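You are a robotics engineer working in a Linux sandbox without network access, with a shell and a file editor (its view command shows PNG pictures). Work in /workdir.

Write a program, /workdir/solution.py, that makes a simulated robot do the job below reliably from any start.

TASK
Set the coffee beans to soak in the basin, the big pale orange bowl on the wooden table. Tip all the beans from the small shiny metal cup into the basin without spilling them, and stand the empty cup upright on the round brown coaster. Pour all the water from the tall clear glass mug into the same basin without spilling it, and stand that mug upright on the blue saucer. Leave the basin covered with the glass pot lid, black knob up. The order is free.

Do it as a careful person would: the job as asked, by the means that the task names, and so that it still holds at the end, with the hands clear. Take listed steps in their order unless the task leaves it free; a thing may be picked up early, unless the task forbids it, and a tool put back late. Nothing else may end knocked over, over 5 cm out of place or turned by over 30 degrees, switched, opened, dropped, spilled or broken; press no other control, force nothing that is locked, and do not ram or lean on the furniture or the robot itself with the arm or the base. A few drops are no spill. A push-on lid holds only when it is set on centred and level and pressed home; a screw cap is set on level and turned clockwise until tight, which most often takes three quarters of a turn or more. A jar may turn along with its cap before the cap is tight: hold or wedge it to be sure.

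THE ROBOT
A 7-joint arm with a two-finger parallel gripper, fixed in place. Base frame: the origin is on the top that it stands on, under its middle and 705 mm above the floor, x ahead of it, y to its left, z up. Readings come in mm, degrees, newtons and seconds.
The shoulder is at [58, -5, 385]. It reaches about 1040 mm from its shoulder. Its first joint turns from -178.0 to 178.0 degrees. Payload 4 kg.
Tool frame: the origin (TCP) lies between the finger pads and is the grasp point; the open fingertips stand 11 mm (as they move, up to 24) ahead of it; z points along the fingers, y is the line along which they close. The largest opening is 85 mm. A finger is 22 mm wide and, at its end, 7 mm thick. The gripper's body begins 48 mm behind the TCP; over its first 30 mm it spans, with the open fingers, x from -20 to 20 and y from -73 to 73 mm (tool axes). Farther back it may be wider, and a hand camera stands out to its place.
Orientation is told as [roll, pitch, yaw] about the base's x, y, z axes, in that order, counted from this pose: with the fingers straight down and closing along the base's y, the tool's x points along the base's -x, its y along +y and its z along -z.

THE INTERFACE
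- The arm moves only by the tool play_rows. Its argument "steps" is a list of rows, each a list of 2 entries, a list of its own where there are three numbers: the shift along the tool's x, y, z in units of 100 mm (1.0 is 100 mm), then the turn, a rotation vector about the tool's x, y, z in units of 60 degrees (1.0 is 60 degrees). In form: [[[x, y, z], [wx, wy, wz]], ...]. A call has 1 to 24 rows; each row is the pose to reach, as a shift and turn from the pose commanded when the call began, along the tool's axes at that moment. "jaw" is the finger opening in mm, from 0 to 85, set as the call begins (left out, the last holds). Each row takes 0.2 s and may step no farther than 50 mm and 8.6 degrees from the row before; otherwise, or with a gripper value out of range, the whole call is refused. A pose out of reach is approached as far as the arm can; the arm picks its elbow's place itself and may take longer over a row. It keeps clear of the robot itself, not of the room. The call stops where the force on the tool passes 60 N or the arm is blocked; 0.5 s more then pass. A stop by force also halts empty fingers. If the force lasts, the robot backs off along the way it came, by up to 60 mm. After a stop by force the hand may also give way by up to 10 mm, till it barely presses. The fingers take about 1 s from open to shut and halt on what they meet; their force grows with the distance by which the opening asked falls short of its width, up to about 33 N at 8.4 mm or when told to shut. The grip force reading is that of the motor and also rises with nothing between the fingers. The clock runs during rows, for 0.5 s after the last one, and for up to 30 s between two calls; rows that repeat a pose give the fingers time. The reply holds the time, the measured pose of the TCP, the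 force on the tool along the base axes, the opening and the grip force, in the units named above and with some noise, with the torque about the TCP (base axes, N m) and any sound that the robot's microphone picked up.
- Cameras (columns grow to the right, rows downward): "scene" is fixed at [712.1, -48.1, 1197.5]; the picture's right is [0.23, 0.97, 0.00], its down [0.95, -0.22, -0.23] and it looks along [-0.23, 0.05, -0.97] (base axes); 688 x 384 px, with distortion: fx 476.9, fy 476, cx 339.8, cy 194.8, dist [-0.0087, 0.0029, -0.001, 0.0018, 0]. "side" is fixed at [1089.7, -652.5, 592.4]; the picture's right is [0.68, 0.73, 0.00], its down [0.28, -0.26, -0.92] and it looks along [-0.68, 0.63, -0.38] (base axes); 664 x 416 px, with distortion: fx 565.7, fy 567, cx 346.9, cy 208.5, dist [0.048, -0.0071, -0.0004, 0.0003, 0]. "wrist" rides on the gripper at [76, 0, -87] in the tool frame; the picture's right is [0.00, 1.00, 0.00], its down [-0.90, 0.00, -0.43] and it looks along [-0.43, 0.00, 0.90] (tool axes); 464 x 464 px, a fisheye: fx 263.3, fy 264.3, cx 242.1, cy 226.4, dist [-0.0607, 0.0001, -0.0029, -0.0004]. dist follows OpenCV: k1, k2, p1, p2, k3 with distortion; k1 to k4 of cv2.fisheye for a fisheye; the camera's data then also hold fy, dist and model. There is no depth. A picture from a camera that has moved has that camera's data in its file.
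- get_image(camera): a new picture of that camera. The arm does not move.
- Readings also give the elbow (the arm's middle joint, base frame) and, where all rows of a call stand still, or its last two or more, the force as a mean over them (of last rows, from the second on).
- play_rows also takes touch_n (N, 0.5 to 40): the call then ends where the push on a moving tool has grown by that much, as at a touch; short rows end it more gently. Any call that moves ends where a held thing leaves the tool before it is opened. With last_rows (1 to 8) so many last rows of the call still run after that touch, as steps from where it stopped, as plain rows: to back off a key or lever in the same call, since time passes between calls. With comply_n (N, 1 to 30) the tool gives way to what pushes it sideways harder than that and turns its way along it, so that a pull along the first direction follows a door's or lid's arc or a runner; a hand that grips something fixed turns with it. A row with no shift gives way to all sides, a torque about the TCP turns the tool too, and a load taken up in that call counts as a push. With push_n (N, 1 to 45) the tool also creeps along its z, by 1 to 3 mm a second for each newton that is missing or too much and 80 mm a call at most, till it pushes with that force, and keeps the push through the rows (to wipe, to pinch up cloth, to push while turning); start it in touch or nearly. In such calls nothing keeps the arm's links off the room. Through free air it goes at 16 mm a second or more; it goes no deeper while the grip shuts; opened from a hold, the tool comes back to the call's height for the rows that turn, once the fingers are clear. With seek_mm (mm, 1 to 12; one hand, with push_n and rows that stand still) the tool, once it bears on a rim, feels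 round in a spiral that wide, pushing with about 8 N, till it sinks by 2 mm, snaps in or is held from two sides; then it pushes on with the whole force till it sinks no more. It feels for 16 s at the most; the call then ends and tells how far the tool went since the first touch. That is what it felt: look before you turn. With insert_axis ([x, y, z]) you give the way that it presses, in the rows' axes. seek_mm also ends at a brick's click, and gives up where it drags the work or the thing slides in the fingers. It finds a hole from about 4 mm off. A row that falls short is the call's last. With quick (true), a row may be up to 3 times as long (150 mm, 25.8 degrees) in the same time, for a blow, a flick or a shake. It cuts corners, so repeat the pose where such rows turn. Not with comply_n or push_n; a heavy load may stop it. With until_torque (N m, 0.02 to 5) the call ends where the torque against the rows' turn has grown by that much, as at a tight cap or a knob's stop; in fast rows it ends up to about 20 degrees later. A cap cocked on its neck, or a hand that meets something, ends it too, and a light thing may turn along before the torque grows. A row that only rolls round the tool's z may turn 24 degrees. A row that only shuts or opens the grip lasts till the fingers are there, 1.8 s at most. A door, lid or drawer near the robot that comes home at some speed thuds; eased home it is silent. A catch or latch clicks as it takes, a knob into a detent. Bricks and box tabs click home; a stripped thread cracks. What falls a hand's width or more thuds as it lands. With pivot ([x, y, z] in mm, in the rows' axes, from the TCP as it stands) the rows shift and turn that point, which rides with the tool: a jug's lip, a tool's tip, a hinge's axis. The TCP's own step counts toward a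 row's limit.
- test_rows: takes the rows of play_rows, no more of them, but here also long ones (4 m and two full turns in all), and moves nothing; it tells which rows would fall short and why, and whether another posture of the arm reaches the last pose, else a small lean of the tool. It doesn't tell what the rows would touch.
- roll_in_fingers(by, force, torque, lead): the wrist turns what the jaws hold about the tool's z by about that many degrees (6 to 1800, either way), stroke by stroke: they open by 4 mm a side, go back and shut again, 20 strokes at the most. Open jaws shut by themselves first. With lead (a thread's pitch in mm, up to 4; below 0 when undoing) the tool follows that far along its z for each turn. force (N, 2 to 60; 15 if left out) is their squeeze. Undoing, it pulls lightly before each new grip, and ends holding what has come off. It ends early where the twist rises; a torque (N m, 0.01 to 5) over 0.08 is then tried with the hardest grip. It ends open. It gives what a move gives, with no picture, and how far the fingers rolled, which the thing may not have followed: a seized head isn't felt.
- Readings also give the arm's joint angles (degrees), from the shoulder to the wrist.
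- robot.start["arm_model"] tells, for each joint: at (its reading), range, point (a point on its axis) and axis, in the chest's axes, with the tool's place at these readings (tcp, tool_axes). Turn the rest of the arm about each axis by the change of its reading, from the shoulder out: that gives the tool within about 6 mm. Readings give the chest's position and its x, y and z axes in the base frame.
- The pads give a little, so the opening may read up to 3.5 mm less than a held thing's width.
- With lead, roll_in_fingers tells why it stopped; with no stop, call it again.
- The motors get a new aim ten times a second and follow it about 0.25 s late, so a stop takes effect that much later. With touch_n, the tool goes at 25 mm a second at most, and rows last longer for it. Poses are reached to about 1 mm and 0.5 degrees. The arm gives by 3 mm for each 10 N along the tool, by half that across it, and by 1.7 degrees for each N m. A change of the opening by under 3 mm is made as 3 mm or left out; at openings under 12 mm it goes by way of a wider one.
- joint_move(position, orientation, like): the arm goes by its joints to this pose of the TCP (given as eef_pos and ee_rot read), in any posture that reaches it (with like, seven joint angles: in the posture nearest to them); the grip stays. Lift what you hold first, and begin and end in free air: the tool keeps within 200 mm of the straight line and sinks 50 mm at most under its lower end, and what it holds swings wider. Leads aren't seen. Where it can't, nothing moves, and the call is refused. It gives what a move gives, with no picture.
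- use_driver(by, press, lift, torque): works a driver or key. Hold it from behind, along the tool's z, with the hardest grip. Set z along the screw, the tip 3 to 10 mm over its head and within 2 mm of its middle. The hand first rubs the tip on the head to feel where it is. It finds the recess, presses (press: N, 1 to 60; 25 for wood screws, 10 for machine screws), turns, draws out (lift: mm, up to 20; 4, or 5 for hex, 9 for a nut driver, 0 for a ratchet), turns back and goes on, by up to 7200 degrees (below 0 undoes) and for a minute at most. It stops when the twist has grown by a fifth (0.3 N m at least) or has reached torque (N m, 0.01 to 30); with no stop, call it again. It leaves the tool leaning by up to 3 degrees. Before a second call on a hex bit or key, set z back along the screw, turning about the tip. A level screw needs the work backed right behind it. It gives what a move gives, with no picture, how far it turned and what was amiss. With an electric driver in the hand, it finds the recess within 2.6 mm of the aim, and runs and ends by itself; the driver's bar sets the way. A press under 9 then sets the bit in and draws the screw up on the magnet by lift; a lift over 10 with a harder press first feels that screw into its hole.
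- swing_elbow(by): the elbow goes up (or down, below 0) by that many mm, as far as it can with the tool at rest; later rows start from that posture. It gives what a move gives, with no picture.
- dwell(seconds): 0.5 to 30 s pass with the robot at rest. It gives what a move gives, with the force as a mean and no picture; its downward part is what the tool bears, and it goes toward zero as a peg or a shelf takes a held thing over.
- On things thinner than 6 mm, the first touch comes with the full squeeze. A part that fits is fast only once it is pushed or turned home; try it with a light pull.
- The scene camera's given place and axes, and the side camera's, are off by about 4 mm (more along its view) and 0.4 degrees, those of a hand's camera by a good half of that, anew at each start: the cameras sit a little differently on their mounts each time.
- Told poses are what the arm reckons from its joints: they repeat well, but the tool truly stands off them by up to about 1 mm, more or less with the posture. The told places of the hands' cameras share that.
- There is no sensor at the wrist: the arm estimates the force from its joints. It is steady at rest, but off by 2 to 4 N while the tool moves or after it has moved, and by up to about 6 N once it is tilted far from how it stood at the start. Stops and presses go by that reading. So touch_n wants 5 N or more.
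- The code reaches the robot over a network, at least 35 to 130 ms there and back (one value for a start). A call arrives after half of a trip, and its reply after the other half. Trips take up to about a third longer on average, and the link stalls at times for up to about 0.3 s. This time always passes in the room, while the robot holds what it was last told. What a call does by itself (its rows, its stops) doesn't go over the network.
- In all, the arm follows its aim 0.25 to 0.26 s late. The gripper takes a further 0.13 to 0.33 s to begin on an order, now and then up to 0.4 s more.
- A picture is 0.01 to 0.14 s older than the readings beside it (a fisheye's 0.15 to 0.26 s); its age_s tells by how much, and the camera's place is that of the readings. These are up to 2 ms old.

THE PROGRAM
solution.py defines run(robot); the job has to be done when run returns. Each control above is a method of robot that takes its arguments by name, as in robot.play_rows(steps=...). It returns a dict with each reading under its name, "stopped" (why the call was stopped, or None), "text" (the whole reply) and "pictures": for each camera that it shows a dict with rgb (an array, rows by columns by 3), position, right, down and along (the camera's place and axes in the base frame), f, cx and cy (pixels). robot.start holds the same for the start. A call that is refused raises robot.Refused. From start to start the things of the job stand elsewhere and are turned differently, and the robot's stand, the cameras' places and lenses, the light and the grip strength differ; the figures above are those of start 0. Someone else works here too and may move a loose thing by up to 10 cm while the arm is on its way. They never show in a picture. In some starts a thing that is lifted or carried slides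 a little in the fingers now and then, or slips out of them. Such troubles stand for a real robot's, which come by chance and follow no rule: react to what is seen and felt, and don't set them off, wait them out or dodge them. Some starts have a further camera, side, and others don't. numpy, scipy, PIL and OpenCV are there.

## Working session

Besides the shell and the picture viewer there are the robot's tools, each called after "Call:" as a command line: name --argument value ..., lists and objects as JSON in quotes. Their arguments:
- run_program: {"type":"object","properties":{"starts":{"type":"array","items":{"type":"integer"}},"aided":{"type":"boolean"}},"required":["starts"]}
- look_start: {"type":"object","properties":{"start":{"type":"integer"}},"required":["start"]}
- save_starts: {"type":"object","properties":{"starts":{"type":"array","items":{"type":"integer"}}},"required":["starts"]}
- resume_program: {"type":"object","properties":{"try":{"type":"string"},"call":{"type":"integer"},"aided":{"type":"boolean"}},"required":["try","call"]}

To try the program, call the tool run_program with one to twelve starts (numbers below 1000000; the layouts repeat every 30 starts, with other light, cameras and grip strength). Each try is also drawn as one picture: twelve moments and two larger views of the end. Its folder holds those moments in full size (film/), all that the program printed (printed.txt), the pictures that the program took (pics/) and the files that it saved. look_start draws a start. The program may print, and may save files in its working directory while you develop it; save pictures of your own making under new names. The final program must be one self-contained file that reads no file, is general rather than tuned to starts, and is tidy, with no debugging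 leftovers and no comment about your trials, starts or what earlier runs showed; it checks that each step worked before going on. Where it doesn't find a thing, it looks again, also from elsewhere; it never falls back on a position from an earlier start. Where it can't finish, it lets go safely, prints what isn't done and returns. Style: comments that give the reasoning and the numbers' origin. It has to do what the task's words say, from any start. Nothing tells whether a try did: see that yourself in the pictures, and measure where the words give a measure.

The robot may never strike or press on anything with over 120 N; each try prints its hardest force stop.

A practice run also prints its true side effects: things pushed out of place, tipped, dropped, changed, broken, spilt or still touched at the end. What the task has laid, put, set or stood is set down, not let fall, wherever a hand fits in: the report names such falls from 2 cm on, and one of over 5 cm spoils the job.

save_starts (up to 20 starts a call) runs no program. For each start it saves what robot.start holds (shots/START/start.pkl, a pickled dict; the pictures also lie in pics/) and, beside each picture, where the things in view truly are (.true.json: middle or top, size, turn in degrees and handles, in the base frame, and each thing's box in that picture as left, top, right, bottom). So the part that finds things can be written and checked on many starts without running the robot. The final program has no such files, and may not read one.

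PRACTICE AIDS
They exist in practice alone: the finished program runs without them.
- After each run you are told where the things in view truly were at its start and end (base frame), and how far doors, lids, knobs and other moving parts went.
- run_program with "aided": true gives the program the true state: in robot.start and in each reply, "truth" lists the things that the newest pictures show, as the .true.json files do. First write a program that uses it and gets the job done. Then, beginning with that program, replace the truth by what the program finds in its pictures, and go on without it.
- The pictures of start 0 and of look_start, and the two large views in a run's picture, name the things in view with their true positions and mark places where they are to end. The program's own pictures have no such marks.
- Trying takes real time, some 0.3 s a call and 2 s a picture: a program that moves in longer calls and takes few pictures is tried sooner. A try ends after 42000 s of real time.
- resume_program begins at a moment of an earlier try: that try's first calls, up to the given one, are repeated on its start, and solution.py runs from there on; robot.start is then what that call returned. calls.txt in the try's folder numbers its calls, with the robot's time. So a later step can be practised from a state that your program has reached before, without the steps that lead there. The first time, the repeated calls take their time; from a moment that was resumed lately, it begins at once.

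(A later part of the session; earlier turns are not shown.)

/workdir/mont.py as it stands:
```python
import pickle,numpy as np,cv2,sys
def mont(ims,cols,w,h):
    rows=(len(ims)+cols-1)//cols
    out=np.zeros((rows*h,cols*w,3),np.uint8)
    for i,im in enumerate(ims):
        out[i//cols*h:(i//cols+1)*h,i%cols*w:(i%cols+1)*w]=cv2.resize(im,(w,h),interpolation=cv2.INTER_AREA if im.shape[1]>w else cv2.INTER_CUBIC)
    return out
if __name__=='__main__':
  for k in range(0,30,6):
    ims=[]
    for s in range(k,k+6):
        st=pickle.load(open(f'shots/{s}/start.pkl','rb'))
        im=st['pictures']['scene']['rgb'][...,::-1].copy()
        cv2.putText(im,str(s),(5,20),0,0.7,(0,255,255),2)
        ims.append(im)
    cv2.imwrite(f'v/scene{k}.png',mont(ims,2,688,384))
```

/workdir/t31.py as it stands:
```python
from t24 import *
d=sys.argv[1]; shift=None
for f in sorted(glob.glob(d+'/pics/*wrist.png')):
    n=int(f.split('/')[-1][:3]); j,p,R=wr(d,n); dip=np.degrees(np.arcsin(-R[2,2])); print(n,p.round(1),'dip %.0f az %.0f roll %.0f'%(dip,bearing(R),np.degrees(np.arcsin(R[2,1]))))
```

Call:
run_program --starts '[565,570,571,572,573,574,575,576,577,578,579,595]'

```text
start 565: the program ran to its end; ended at 281 s after 106 calls; force stops 0; side effects: none; picture: runs/037_start565/film.png
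truly, at the start (base frame, mm): cup of coffee beans middle [305.0, 274.0, 35.0], turned 75.0 degrees; popcorn bowl middle [640.0, 35.0, 43.0], turned -69.0 degrees; cork coaster middle [210.0, 189.0, 3.0], turned 68.0 degrees; glass mug middle [896.0, -232.0, 75.0], turned -7.0 degrees; saucer middle [583.0, -291.0, 8.0], turned 151.0 degrees; glass pot lid middle [354.0, -141.0, 28.0], turned -45.0 degrees
truly, at the end (base frame, mm): cup of coffee beans middle [210.0, 188.0, 41.0], turned 135.0 degrees; popcorn bowl middle [640.0, 35.0, 43.0], turned -69.0 degrees; cork coaster middle [210.0, 189.0, 3.0], turned 68.0 degrees; glass mug middle [592.0, -313.0, 80.0], turned -65.0 degrees; saucer middle [583.0, -291.0, 8.0], turned 151.0 degrees; glass pot lid middle [637.0, 37.0, 114.0], turned -75.0 degrees
truly, parts that move: coffee mill crank turns from 0 (shut) to 360 (open) degrees: 0 at the start, 0 to 0 on the way, 0 at the end; coffee mill drawer slides from 0 (shut) to 75 (open) mm: 0 at the start, 0 to 0 on the way, 0 at the end; kitchen scale tare button slides from 0 (shut) to 2 (open) mm: -0 at the start, -0 to -0 on the way, -0 at the end

start 570: the program ran to its end; ended at 242 s after 100 calls; force stops 0; side effects: none; picture: runs/037_start570/film.png
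truly, at the start (base frame, mm): cup of coffee beans middle [771.0, 96.0, 35.0], turned 61.0 degrees; popcorn bowl middle [554.0, -18.0, 43.0], turned -60.0 degrees; cork coaster middle [636.0, 383.0, 3.0], turned -62.0 degrees; glass mug middle [174.0, -263.0, 75.0], turned 176.0 degrees; saucer middle [386.0, -147.0, 8.0], turned 52.0 degrees; glass pot lid middle [354.0, 141.0, 28.0], turned -135.0 degrees
truly, at the end (base frame, mm): cup of coffee beans middle [633.0, 382.0, 41.0], turned 121.0 degrees; popcorn bowl middle [554.0, -18.0, 43.0], turned -60.0 degrees; cork coaster middle [636.0, 383.0, 3.0], turned -62.0 degrees; glass mug middle [381.0, -167.0, 80.0], turned -117.0 degrees; saucer middle [386.0, -147.0, 8.0], turned 52.0 degrees; glass pot lid middle [556.0, -17.0, 114.0], turned -135.0 degrees
truly, parts that move: coffee mill drawer slides from 0 (shut) to 75 (open) mm: 0 at the start, 0 to 0 on the way, 0 at the end

start 571: the program ran to its end; ended at 335 s after 131 calls; force stops 0; side effects: none; picture: runs/037_start571/film.png
truly, at the start (base frame, mm): cup of coffee beans middle [455.0, 104.0, 35.0], turned -27.0 degrees; popcorn bowl middle [457.0, -252.0, 43.0], turned 131.0 degrees; cork coaster middle [398.0, -35.0, 3.0], turned -114.0 degrees; glass mug middle [484.0, -778.0, 75.0], turned 127.0 degrees; saucer middle [209.0, -682.0, 8.0], turned -140.0 degrees; glass pot lid middle [150.0, -300.0, 28.0], turned -90.0 degrees
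truly, at the end (base frame, mm): cup of coffee beans middle [399.0, -36.0, 41.0], turned -58.0 degrees; popcorn bowl middle [457.0, -252.0, 43.0], turned 131.0 degrees; cork coaster middle [398.0, -35.0, 3.0], turned -114.0 degrees; glass mug middle [188.0, -688.0, 80.0], turned -152.0 degrees; saucer middle [209.0, -682.0, 8.0], turned -140.0 degrees; glass pot lid middle [457.0, -251.0, 114.0], turned -90.0 degrees
truly, parts that move: coffee mill crank turns from 0 (shut) to 360 (open) degrees: 0 at the start, 0 to 0 on the way, 0 at the end; coffee mill drawer slides from 0 (shut) to 75 (open) mm: 0 at the start, 0 to 0 on the way, 0 at the end

start 572: the program ran to its end; ended at 299 s after 114 calls; force stops 0; side effects: none; picture: runs/037_start572/film.png
truly, at the start (base frame, mm): cup of coffee beans middle [305.0, 431.0, 35.0], turned -24.0 degrees; popcorn bowl middle [371.0, 251.0, 43.0], turned 38.0 degrees; cork coaster middle [29.0, 344.0, 3.0], turned -101.0 degrees; glass mug middle [542.0, 78.0, 75.0], turned 70.0 degrees; saucer middle [687.0, -129.0, 8.0], turned -6.0 degrees; glass pot lid middle [260.0, -230.0, 28.0], turned -98.0 degrees
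truly, at the end (base frame, mm): cup of coffee beans middle [28.0, 345.0, 41.0], turned -84.0 degrees; popcorn bowl middle [371.0, 251.0, 43.0], turned 38.0 degrees; cork coaster middle [29.0, 344.0, 3.0], turned -101.0 degrees; glass mug middle [704.0, -113.0, 80.0], turned 39.0 degrees; saucer middle [687.0, -129.0, 8.0], turned -6.0 degrees; glass pot lid middle [371.0, 252.0, 114.0], turned -99.0 degrees
truly, parts that move: coffee mill drawer slides from 0 (shut) to 75 (open) mm: 0 at the start, 0 to 0 on the way, 0 at the end; coffee mill crank turns from 0 (shut) to 360 (open) degrees: 0 at the start, 0 to 0 on the way, 0 at the end
Setback: the fingers missed the lid.

start 573: the program ran to its end; ended at 252 s after 101 calls; force stops 0; side effects: none; picture: runs/037_start573/film.png
truly, at the start (base frame, mm): cup of coffee beans middle [407.0, -69.0, 35.0], turned -138.0 degrees; popcorn bowl middle [468.0, -240.0, 43.0], turned -179.0 degrees; cork coaster middle [261.0, -139.0, 3.0], turned 161.0 degrees; glass mug middle [516.0, -743.0, 75.0], turned 19.0 degrees; saucer middle [227.0, -690.0, 8.0], turned -131.0 degrees; glass pot lid middle [150.0, -350.0, 28.0], turned -90.0 degrees
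truly, at the end (base frame, mm): cup of coffee beans middle [260.0, -141.0, 41.0], turned -160.0 degrees; popcorn bowl middle [468.0, -240.0, 43.0], turned -179.0 degrees; cork coaster middle [261.0, -139.0, 3.0], turned 161.0 degrees; glass mug middle [244.0, -703.0, 80.0], turned -38.0 degrees; saucer middle [227.0, -690.0, 8.0], turned -131.0 degrees; glass pot lid middle [470.0, -240.0, 114.0], turned -90.0 degrees

start 574: the program ran to its end; ended at 261 s after 103 calls; force stops 0; side effects: none; picture: runs/037_start574/film.png
truly, at the start (base frame, mm): cup of coffee beans middle [269.0, 522.0, 35.0], turned -172.0 degrees; popcorn bowl middle [446.0, 376.0, 43.0], turned -176.0 degrees; cork coaster middle [187.0, 770.0, 3.0], turned -174.0 degrees; glass mug middle [424.0, -79.0, 75.0], turned 25.0 degrees; saucer middle [454.0, 125.0, 8.0], turned -40.0 degrees; glass pot lid middle [150.0, 350.0, 28.0], turned -90.0 degrees
truly, at the end (base frame, mm): cup of coffee beans middle [187.0, 770.0, 41.0], turned -168.0 degrees; popcorn bowl middle [446.0, 376.0, 43.0], turned -176.0 degrees; cork coaster middle [187.0, 770.0, 3.0], turned -174.0 degrees; glass mug middle [472.0, 141.0, 80.0], turned 23.0 degrees; saucer middle [454.0, 125.0, 8.0], turned -40.0 degrees; glass pot lid middle [449.0, 378.0, 114.0], turned -90.0 degrees
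truly, parts that move: coffee mill drawer slides from 0 (shut) to 75 (open) mm: 0 at the start, 0 to 0 on the way, 0 at the end; coffee mill crank turns from 0 (shut) to 360 (open) degrees: 0 at the start, 0 to 0 on the way, 0 at the end

start 575: the program ran to its end; ended at 289 s after 111 calls; force stops 0; side effects: none; picture: runs/037_start575/film.png
truly, at the start (base frame, mm): cup of coffee beans middle [207.0, 189.0, 35.0], turned -136.0 degrees; popcorn bowl middle [631.0, 3.0, 43.0], turned 47.0 degrees; cork coaster middle [252.0, 387.0, 3.0], turned -60.0 degrees; glass mug middle [860.0, -131.0, 75.0], turned -163.0 degrees; saucer middle [547.0, -462.0, 8.0], turned 40.0 degrees; glass pot lid middle [354.0, -141.0, 28.0], turned -45.0 degrees
truly, at the end (base frame, mm): cup of coffee beans middle [255.0, 387.0, 41.0], turned 134.0 degrees; popcorn bowl middle [631.0, 3.0, 43.0], turned 47.0 degrees; cork coaster middle [252.0, 387.0, 3.0], turned -60.0 degrees; glass mug middle [534.0, -476.0, 80.0], turned -135.0 degrees; saucer middle [547.0, -462.0, 8.0], turned 40.0 degrees; glass pot lid middle [633.0, 4.0, 114.0], turned -75.0 degrees
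truly, parts that move: coffee mill drawer slides from 0 (shut) to 75 (open) mm: 0 at the start, 0 to 0 on the way, 0 at the end

start 576: the program ran to its end; ended at 263 s after 110 calls; force stops 0; side effects: none; picture: runs/037_start576/film.png
truly, at the start (base frame, mm): cup of coffee beans middle [409.0, -171.0, 35.0], turned 170.0 degrees; popcorn bowl middle [436.0, -414.0, 43.0], turned 169.0 degrees; cork coaster middle [471.0, 7.0, 3.0], turned 3.0 degrees; glass mug middle [361.0, -756.0, 75.0], turned -12.0 degrees; saucer middle [116.0, -570.0, 8.0], turned 92.0 degrees; glass pot lid middle [150.0, -350.0, 28.0], turned -90.0 degrees
truly, at the end (base frame, mm): cup of coffee beans middle [472.0, 8.0, 41.0], turned -175.0 degrees; popcorn bowl middle [385.0, -356.0, 43.0], turned 170.0 degrees; cork coaster middle [471.0, 7.0, 3.0], turned 2.0 degrees; glass mug middle [134.0, -561.0, 80.0], turned 26.0 degrees; saucer middle [116.0, -570.0, 8.0], turned 92.0 degrees; glass pot lid middle [385.0, -355.0, 114.0], turned -90.0 degrees
truly, parts that move: coffee mill drawer slides from 0 (shut) to 75 (open) mm: 0 at the start, 0 to 0 on the way, 0 at the end
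Setback: the hand met something on its way round the cup.

start 577: the program ran to its end; ended at 280 s after 110 calls; force stops 0; side effects: none; picture: runs/037_start577/film.png
truly, at the start (base frame, mm): cup of coffee beans middle [367.0, 84.0, 35.0], turned -140.0 degrees; popcorn bowl middle [479.0, -384.0, 43.0], turned 174.0 degrees; cork coaster middle [328.0, -97.0, 3.0], turned -63.0 degrees; glass mug middle [383.0, -724.0, 75.0], turned 88.0 degrees; saucer middle [187.0, -662.0, 8.0], turned -65.0 degrees; glass pot lid middle [150.0, -350.0, 28.0], turned -90.0 degrees
truly, at the end (base frame, mm): cup of coffee beans middle [327.0, -94.0, 41.0], turned 178.0 degrees; popcorn bowl middle [479.0, -384.0, 43.0], turned 174.0 degrees; cork coaster middle [328.0, -97.0, 3.0], turned -63.0 degrees; glass mug middle [202.0, -674.0, 80.0], turned -39.0 degrees; saucer middle [187.0, -662.0, 8.0], turned -65.0 degrees; glass pot lid middle [479.0, -385.0, 114.0], turned -90.0 degrees
truly, parts that move: coffee mill drawer slides from 0 (shut) to 75 (open) mm: 0 at the start, 0 to 0 on the way, 0 at the end; coffee mill crank turns from 0 (shut) to 360 (open) degrees: 0 at the start, 0 to 0 on the way, 0 at the end

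start 578: the program ran to its end; ended at 264 s after 106 calls; force stops 0; side effects: none; picture: runs/037_start578/film.png
truly, at the start (base frame, mm): cup of coffee beans middle [384.0, 344.0, 35.0], turned -168.0 degrees; popcorn bowl middle [554.0, -1.0, 43.0], turned 138.0 degrees; cork coaster middle [250.0, 216.0, 3.0], turned -87.0 degrees; glass mug middle [838.0, -134.0, 75.0], turned -136.0 degrees; saucer middle [603.0, -405.0, 8.0], turned -153.0 degrees; glass pot lid middle [354.0, -141.0, 28.0], turned -45.0 degrees
truly, at the end (base frame, mm): cup of coffee beans middle [251.0, 216.0, 41.0], turned -93.0 degrees; popcorn bowl middle [554.0, -1.0, 43.0], turned 138.0 degrees; cork coaster middle [250.0, 216.0, 3.0], turned -87.0 degrees; glass mug middle [594.0, -418.0, 80.0], turned -139.0 degrees; saucer middle [603.0, -405.0, 8.0], turned -153.0 degrees; glass pot lid middle [555.0, 0.0, 114.0], turned -45.0 degrees

start 579: the program ran to its end; ended at 261 s after 102 calls; force stops 0; side effects: none; picture: runs/037_start579/film.png
truly, at the start (base frame, mm): cup of coffee beans middle [463.0, 28.0, 35.0], turned -31.0 degrees; popcorn bowl middle [388.0, -386.0, 43.0], turned -76.0 degrees; cork coaster middle [285.0, 80.0, 3.0], turned -160.0 degrees; glass mug middle [405.0, -663.0, 75.0], turned -32.0 degrees; saucer middle [67.0, -637.0, 8.0], turned 64.0 degrees; glass pot lid middle [150.0, -350.0, 28.0], turned -90.0 degrees
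truly, at the end (base frame, mm): cup of coffee beans middle [288.0, 78.0, 41.0], turned 46.0 degrees; popcorn bowl middle [388.0, -386.0, 43.0], turned -76.0 degrees; cork coaster middle [285.0, 80.0, 3.0], turned -160.0 degrees; glass mug middle [58.0, -655.0, 80.0], turned -107.0 degrees; saucer middle [67.0, -637.0, 8.0], turned 64.0 degrees; glass pot lid middle [388.0, -386.0, 114.0], turned -91.0 degrees
truly, parts that move: coffee mill drawer slides from 0 (shut) to 75 (open) mm: 0 at the start, 0 to 0 on the way, 0 at the end; coffee mill crank turns from 0 (shut) to 360 (open) degrees: 0 at the start, 0 to 0 on the way, 0 at the end

start 595: the program ran to its end; ended at 267 s after 104 calls; force stops 0; side effects: none; picture: runs/037_start595/film.png
truly, at the start (base frame, mm): cup of coffee beans middle [305.0, 274.0, 35.0], turned 75.0 degrees; popcorn bowl middle [640.0, 35.0, 43.0], turned -69.0 degrees; cork coaster middle [210.0, 189.0, 3.0], turned 68.0 degrees; glass mug middle [896.0, -232.0, 75.0], turned -6.0 degrees; saucer middle [583.0, -291.0, 8.0], turned 151.0 degrees; glass pot lid middle [354.0, -141.0, 28.0], turned -45.0 degrees
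truly, at the end (base frame, mm): cup of coffee beans middle [208.0, 189.0, 41.0], turned 141.0 degrees; popcorn bowl middle [640.0, 35.0, 43.0], turned -69.0 degrees; cork coaster middle [210.0, 189.0, 3.0], turned 68.0 degrees; glass mug middle [587.0, -310.0, 80.0], turned -82.0 degrees; saucer middle [583.0, -291.0, 8.0], turned 151.0 degrees; glass pot lid middle [640.0, 35.0, 114.0], turned -75.0 degrees
truly, parts that move: coffee mill drawer slides from 0 (shut) to 75 (open) mm: 0 at the start, 0 to 0 on the way, 0 at the end
```

```bash
cd /workdir; cat t16.py; python3 t16.py 037 0 6; cp v/t.png v/e1.png; python3 t16.py 037 6 12; cp v/t.png v/e2.png; python3 t40.py 037; python3 t31.py runs/037_start576 | head -12; python3 t31.py runs/037_start572 | tail -14; head -24 runs/037_start576/calls.txt | tr '\n' ';'
```

```text
"""Per try: wrist views of the set-down cup, the lid on the basin and the mug on the saucer."""
import sys,glob,json,cv2,numpy as np
from mont import mont
batch=sys.argv[1]; ims=[]
for d in sorted(glob.glob(f'runs/{batch}_*'))[int(sys.argv[2]):int(sys.argv[3])]:
    fs=sorted(glob.glob(d+'/pics/*wrist.png')); L=[json.load(open(f[:-4]+'.json')) for f in fs]
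    def last(z,tol,dip):
        c=[i for i,l in enumerate(L) if i>0 and l['along'][2]<-.9 and abs(l['position'][2]-z)<tol and dip(l)]
        return fs[c[-1]] if c else fs[0]
    flat=lambda l: l['down'][2]<-.2; any_=lambda l: True   # the cup is seen at a dip of 45 degrees
    for k,f in enumerate((last(256,14,flat),last(322,12,any_),last(432,3,any_))):
        im=cv2.imread(f); im=np.ascontiguousarray(im[30:330,90:390] if k==2 else im[70:370,90:390]); cv2.putText(im,d.split('start')[1]+' '+f.split('/')[-1][:3],(3,14),0,.5,(0,255,255),1); ims.append(im)
cv2.imwrite('v/t.png',mont(ims,6,300,300))
runs/037_start565 6 [(265, 275), (272, 281), (271, 290), (276, 296), (273, 299), (287, 300), (284, 305), (294, 305)]
runs/037_start570 6 [(397, 321), (380, 333), (386, 334)]
runs/037_start571 6 []
runs/037_start572 6 [(370, 70), (399, 160), (407, 162), (412, 166), (410, 171)]
runs/037_start573 5 [(266, 273), (283, 258), (267, 268)]
runs/037_start574 5 [(366, 284), (347, 308), (356, 306), (352, 308)]
runs/037_start575 5 []
runs/037_start576 6 [(503, 338), (326, 258), (323, 263), (331, 264), (326, 269), (358, 286), (339, 287), (344, 287)]
runs/037_start577 5 []
runs/037_start578 7 []
runs/037_start579 6 [(304, 276), (284, 288)]
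runs/037_start595 5 []
0 [ 196.9 -415.1  415. ] dip 90 az 180 roll -0
4 [ 354.2 -689.5  320.4] dip 65 az -90 roll 0
8 [ 409.3 -174.4  136.1] dip 45 az 45 roll 0
11 [ 361.2 -219.1   92.1] dip 35 az 45 roll -0
18 [ 361.1 -396.7  320.5] dip 65 az 60 roll 0
20 [ 410.  -221.3  320.4] dip 65 az 90 roll -0
25 [ 415.4 -159.   135.7] dip 45 az 240 roll 0
27 [ 442.6 -109.2   92.6] dip 35 az 240 roll -0
31 [ 409.2 -169.5   43.7] dip 35 az 240 roll -0
34 [ 408.6 -169.8  164. ] dip 35 az 240 roll 0
39 [ 438.9 -302.8  197.1] dip 80 az 225 roll 0
43 [ 432.1 -307.8  172.1] dip 85 az 225 roll -0
88 [ 617.3 -268.7  225.3] dip 63 az 60 roll -0
92 [ 691.5 -124.2  109.7] dip 18 az 30 roll -0
97 [ 621.7 -166.   109.1] dip 18 az 30 roll -0
99 [ 678.3 -132.2  224. ] dip 45 az 30 roll 0
104 [ 298.6 -276.6  126.9] dip 65 az 135 roll -0
106 [ 283.9 -252.3  135.5] dip 65 az 135 roll 0
115 [ 378.  -364.9  338.8] dip 85 az 120 roll -0
121 [ 366.9 -312.4  126.3] dip 65 az 135 roll 0
123 [ 356.4 -300.1  135.7] dip 65 az 135 roll 0
127 [ 329.4 -274.5  179.7] dip 65 az 135 roll 0
131 [369.9 255.5 177.9] dip 65 az 135 roll -0
133 [370.2 255.3 174.3] dip 65 az 135 roll -0
138 [407.  217.4 212.6] dip 65 az 135 roll 0
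141 [ 663.5 -170.7  320.4] dip 65 az 60 roll -0
1 0.1 s get_image;2 8.0 s joint_move;3 8.0 s get_image;4 18.4 s joint_move;5 23.4 s joint_move;6 23.5 s get_image;7 25.1 s play_rows;8 25.1 s get_image;9 28.0 s play_rows;10 30.2 s play_rows;11 32.5 s play_rows;12 32.6 s get_image;13 35.4 s joint_move;14 35.4 s get_image;15 37.2 s joint_move;16 37.2 s get_image;17 50.8 s joint_move;18 57.5 s joint_move;19 57.5 s get_image;20 59.1 s play_rows;21 59.1 s get_image;22 63.4 s play_rows;23 65.9 s play_rows;24 65.9 s get_image;
```

View /workdir/v/e1.png

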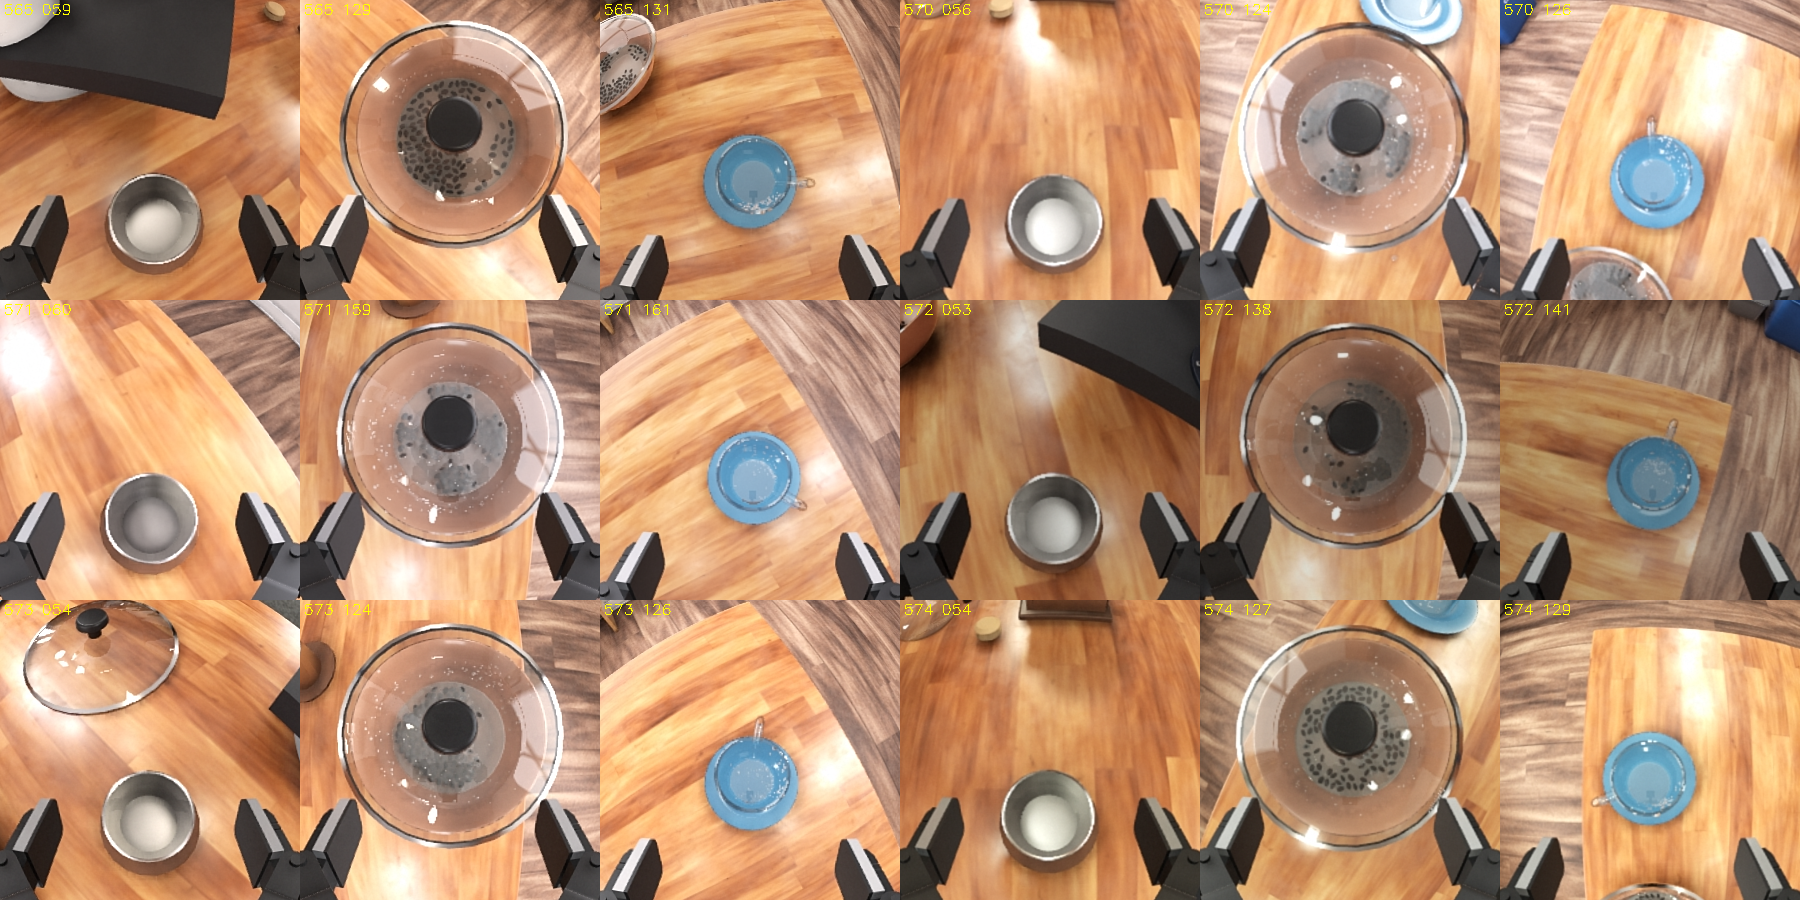

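View /workdir/v/e2.png

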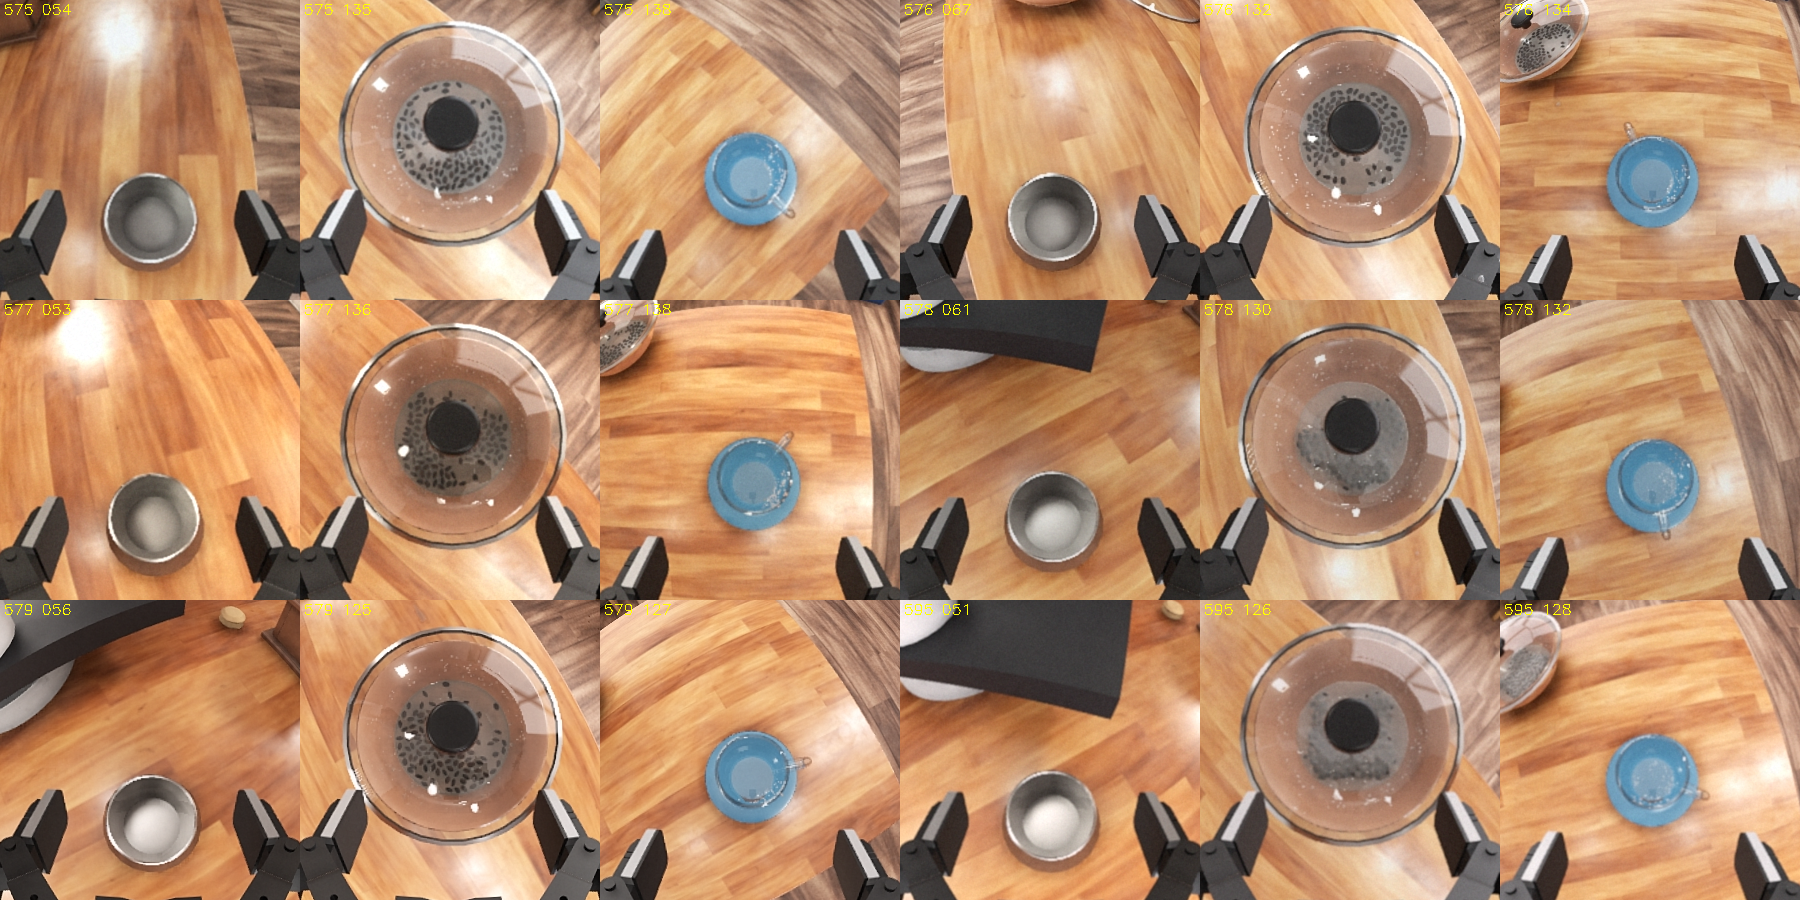

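```bash
cd /workdir && cat > t58.py <<'EOF'
from t24 import *
ims=[]
for d,ns in (('runs/037_start576',('008','011','018','020')),('runs/037_start572',('104','106','115','121'))):
    for n in ns:
        im=cv2.imread(d+'/pics/%s_wrist.png'%n); cv2.putText(im,d[-3:]+' '+n,(3,24),0,.8,(0,255,255),2); ims.append(im)
top=mont(ims,4,464,464); fs=sorted(glob.glob('runs/037_start576/pics/*scene.png')); print(fs)
row=np.hstack([cv2.resize(cv2.imread(f),(928,518),interpolation=cv2.INTER_CUBIC) for f in fs[1:3]])
cv2.imwrite('v/t.png',np.vstack([top,row]))
EOF
python3 t58.py
```

```text
['runs/037_start576/pics/000_scene.png', 'runs/037_start576/pics/001_scene.png', 'runs/037_start576/pics/016_scene.png', 'runs/037_start576/pics/068_scene.png', 'runs/037_start576/pics/111_scene.png', 'runs/037_start576/pics/135_scene.png']
```

View /workdir/v/specks.png

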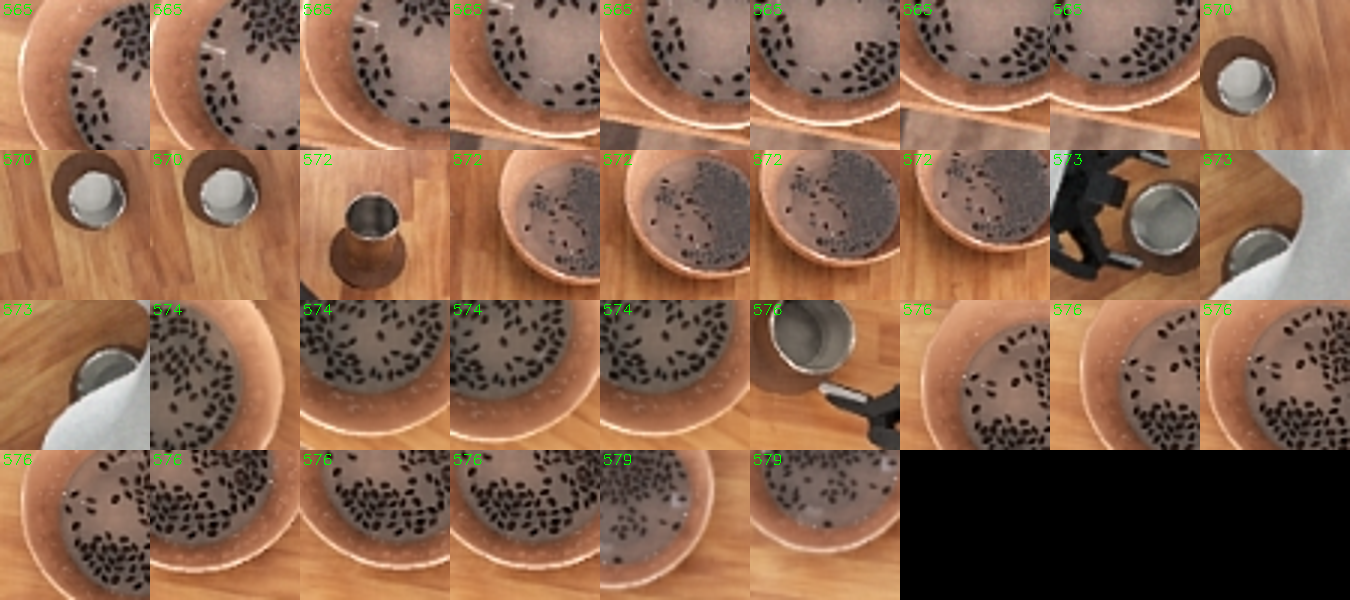

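View /workdir/v/t.png

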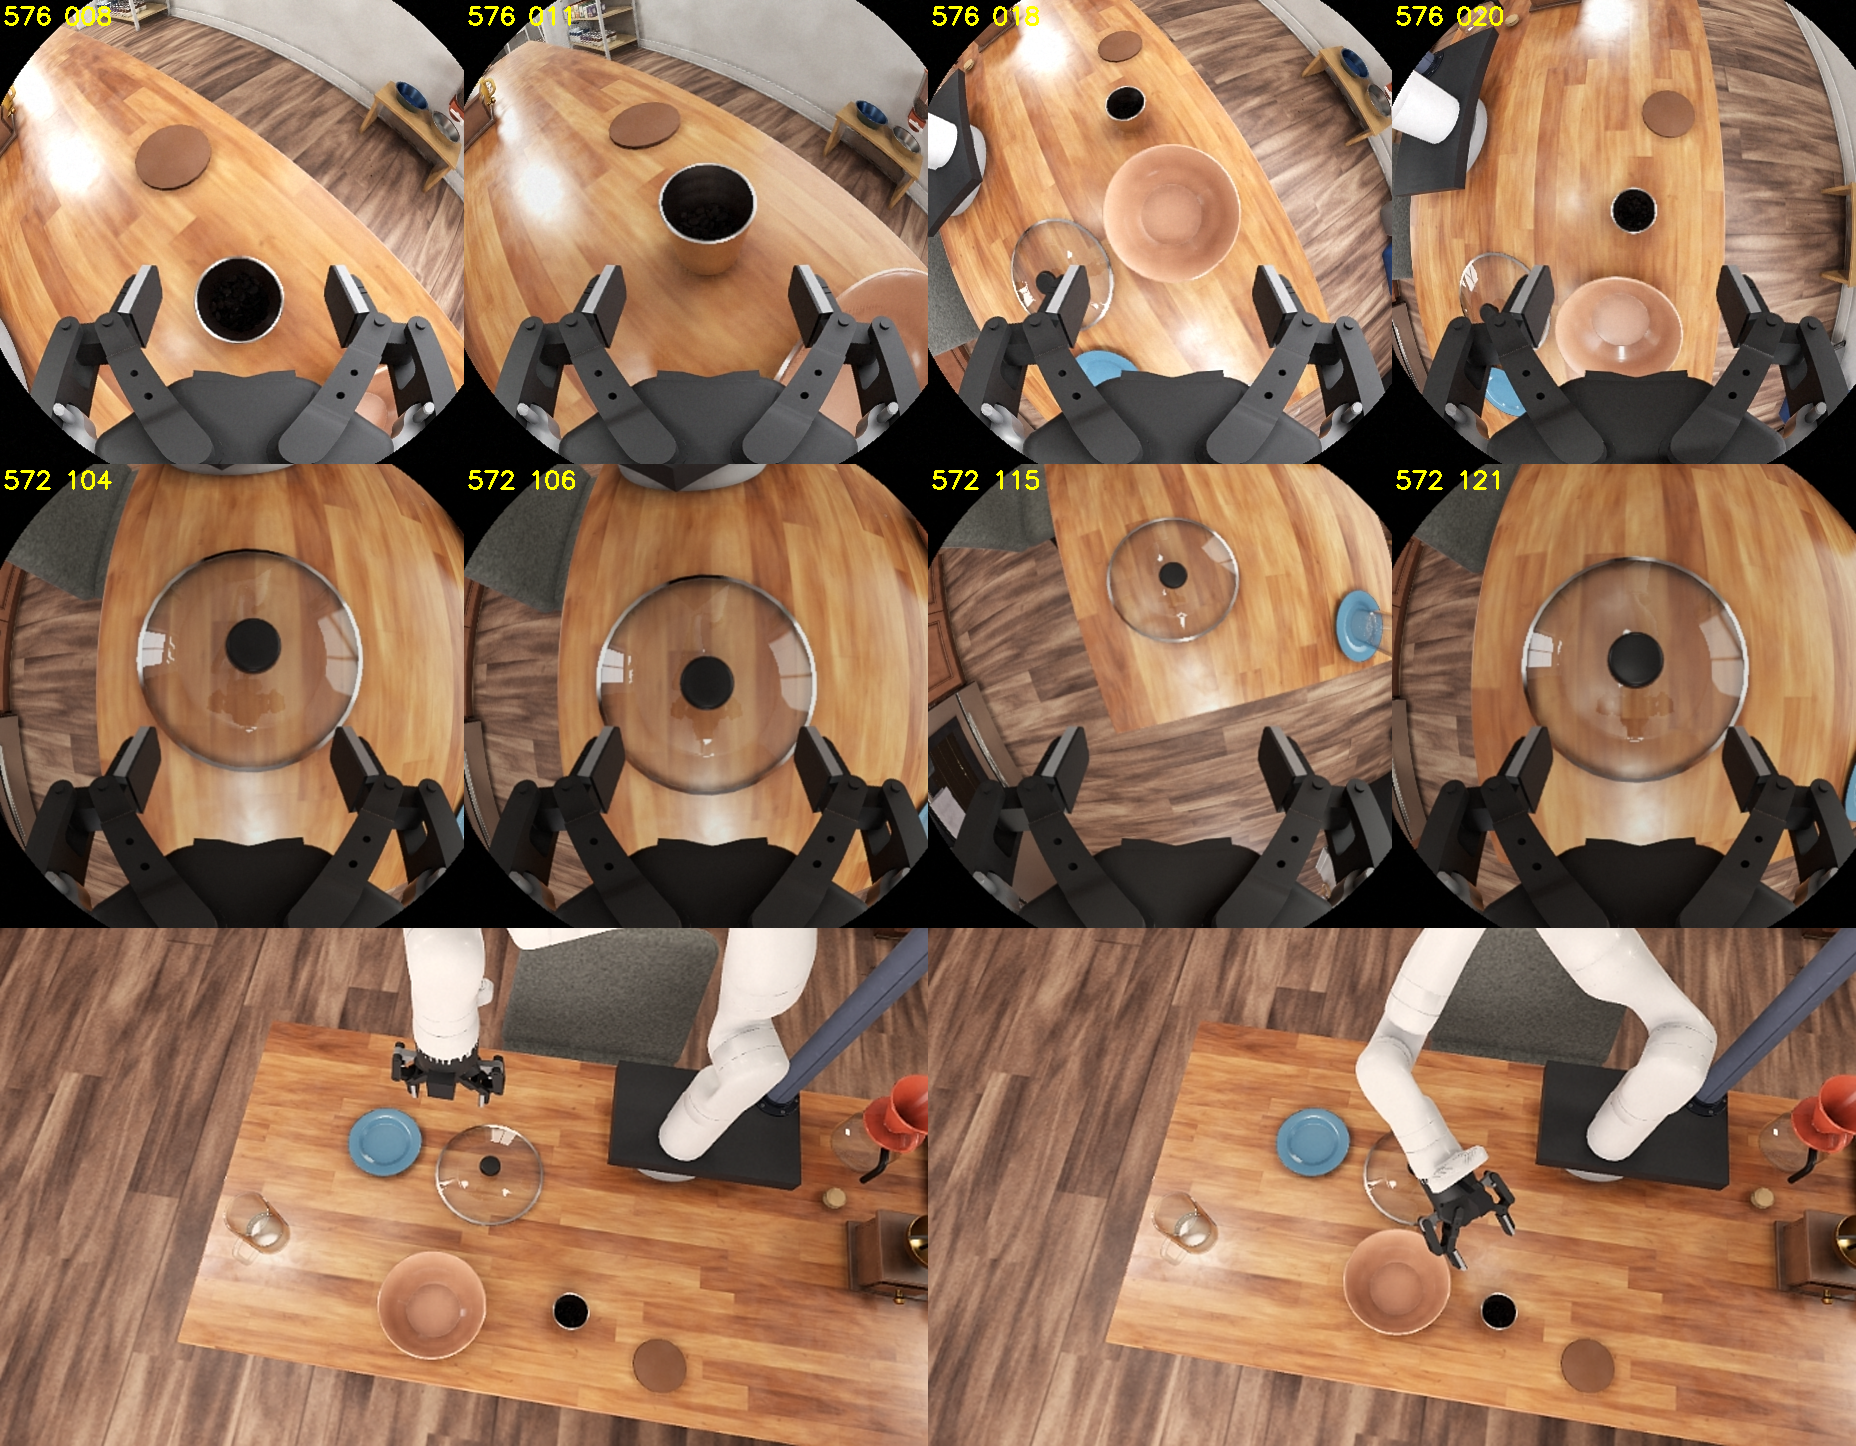

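```bash
cd /workdir && cmp solution.py runs/037_start595/solution.py && echo "same as the tested file"; grep -nE "open\(|truth|pickle|imwrite|TODO|start [0-9]" solution.py; python3 -m py_compile solution.py && echo compiles
```

```text
same as the tested file
compiles
```

```bash
cd /workdir && cmp solution.py old/solution_037.py && echo identical && python3 -m py_compile solution.py && echo compiles && wc -l solution.py
```

```text
identical
compiles
1825 solution.py
```

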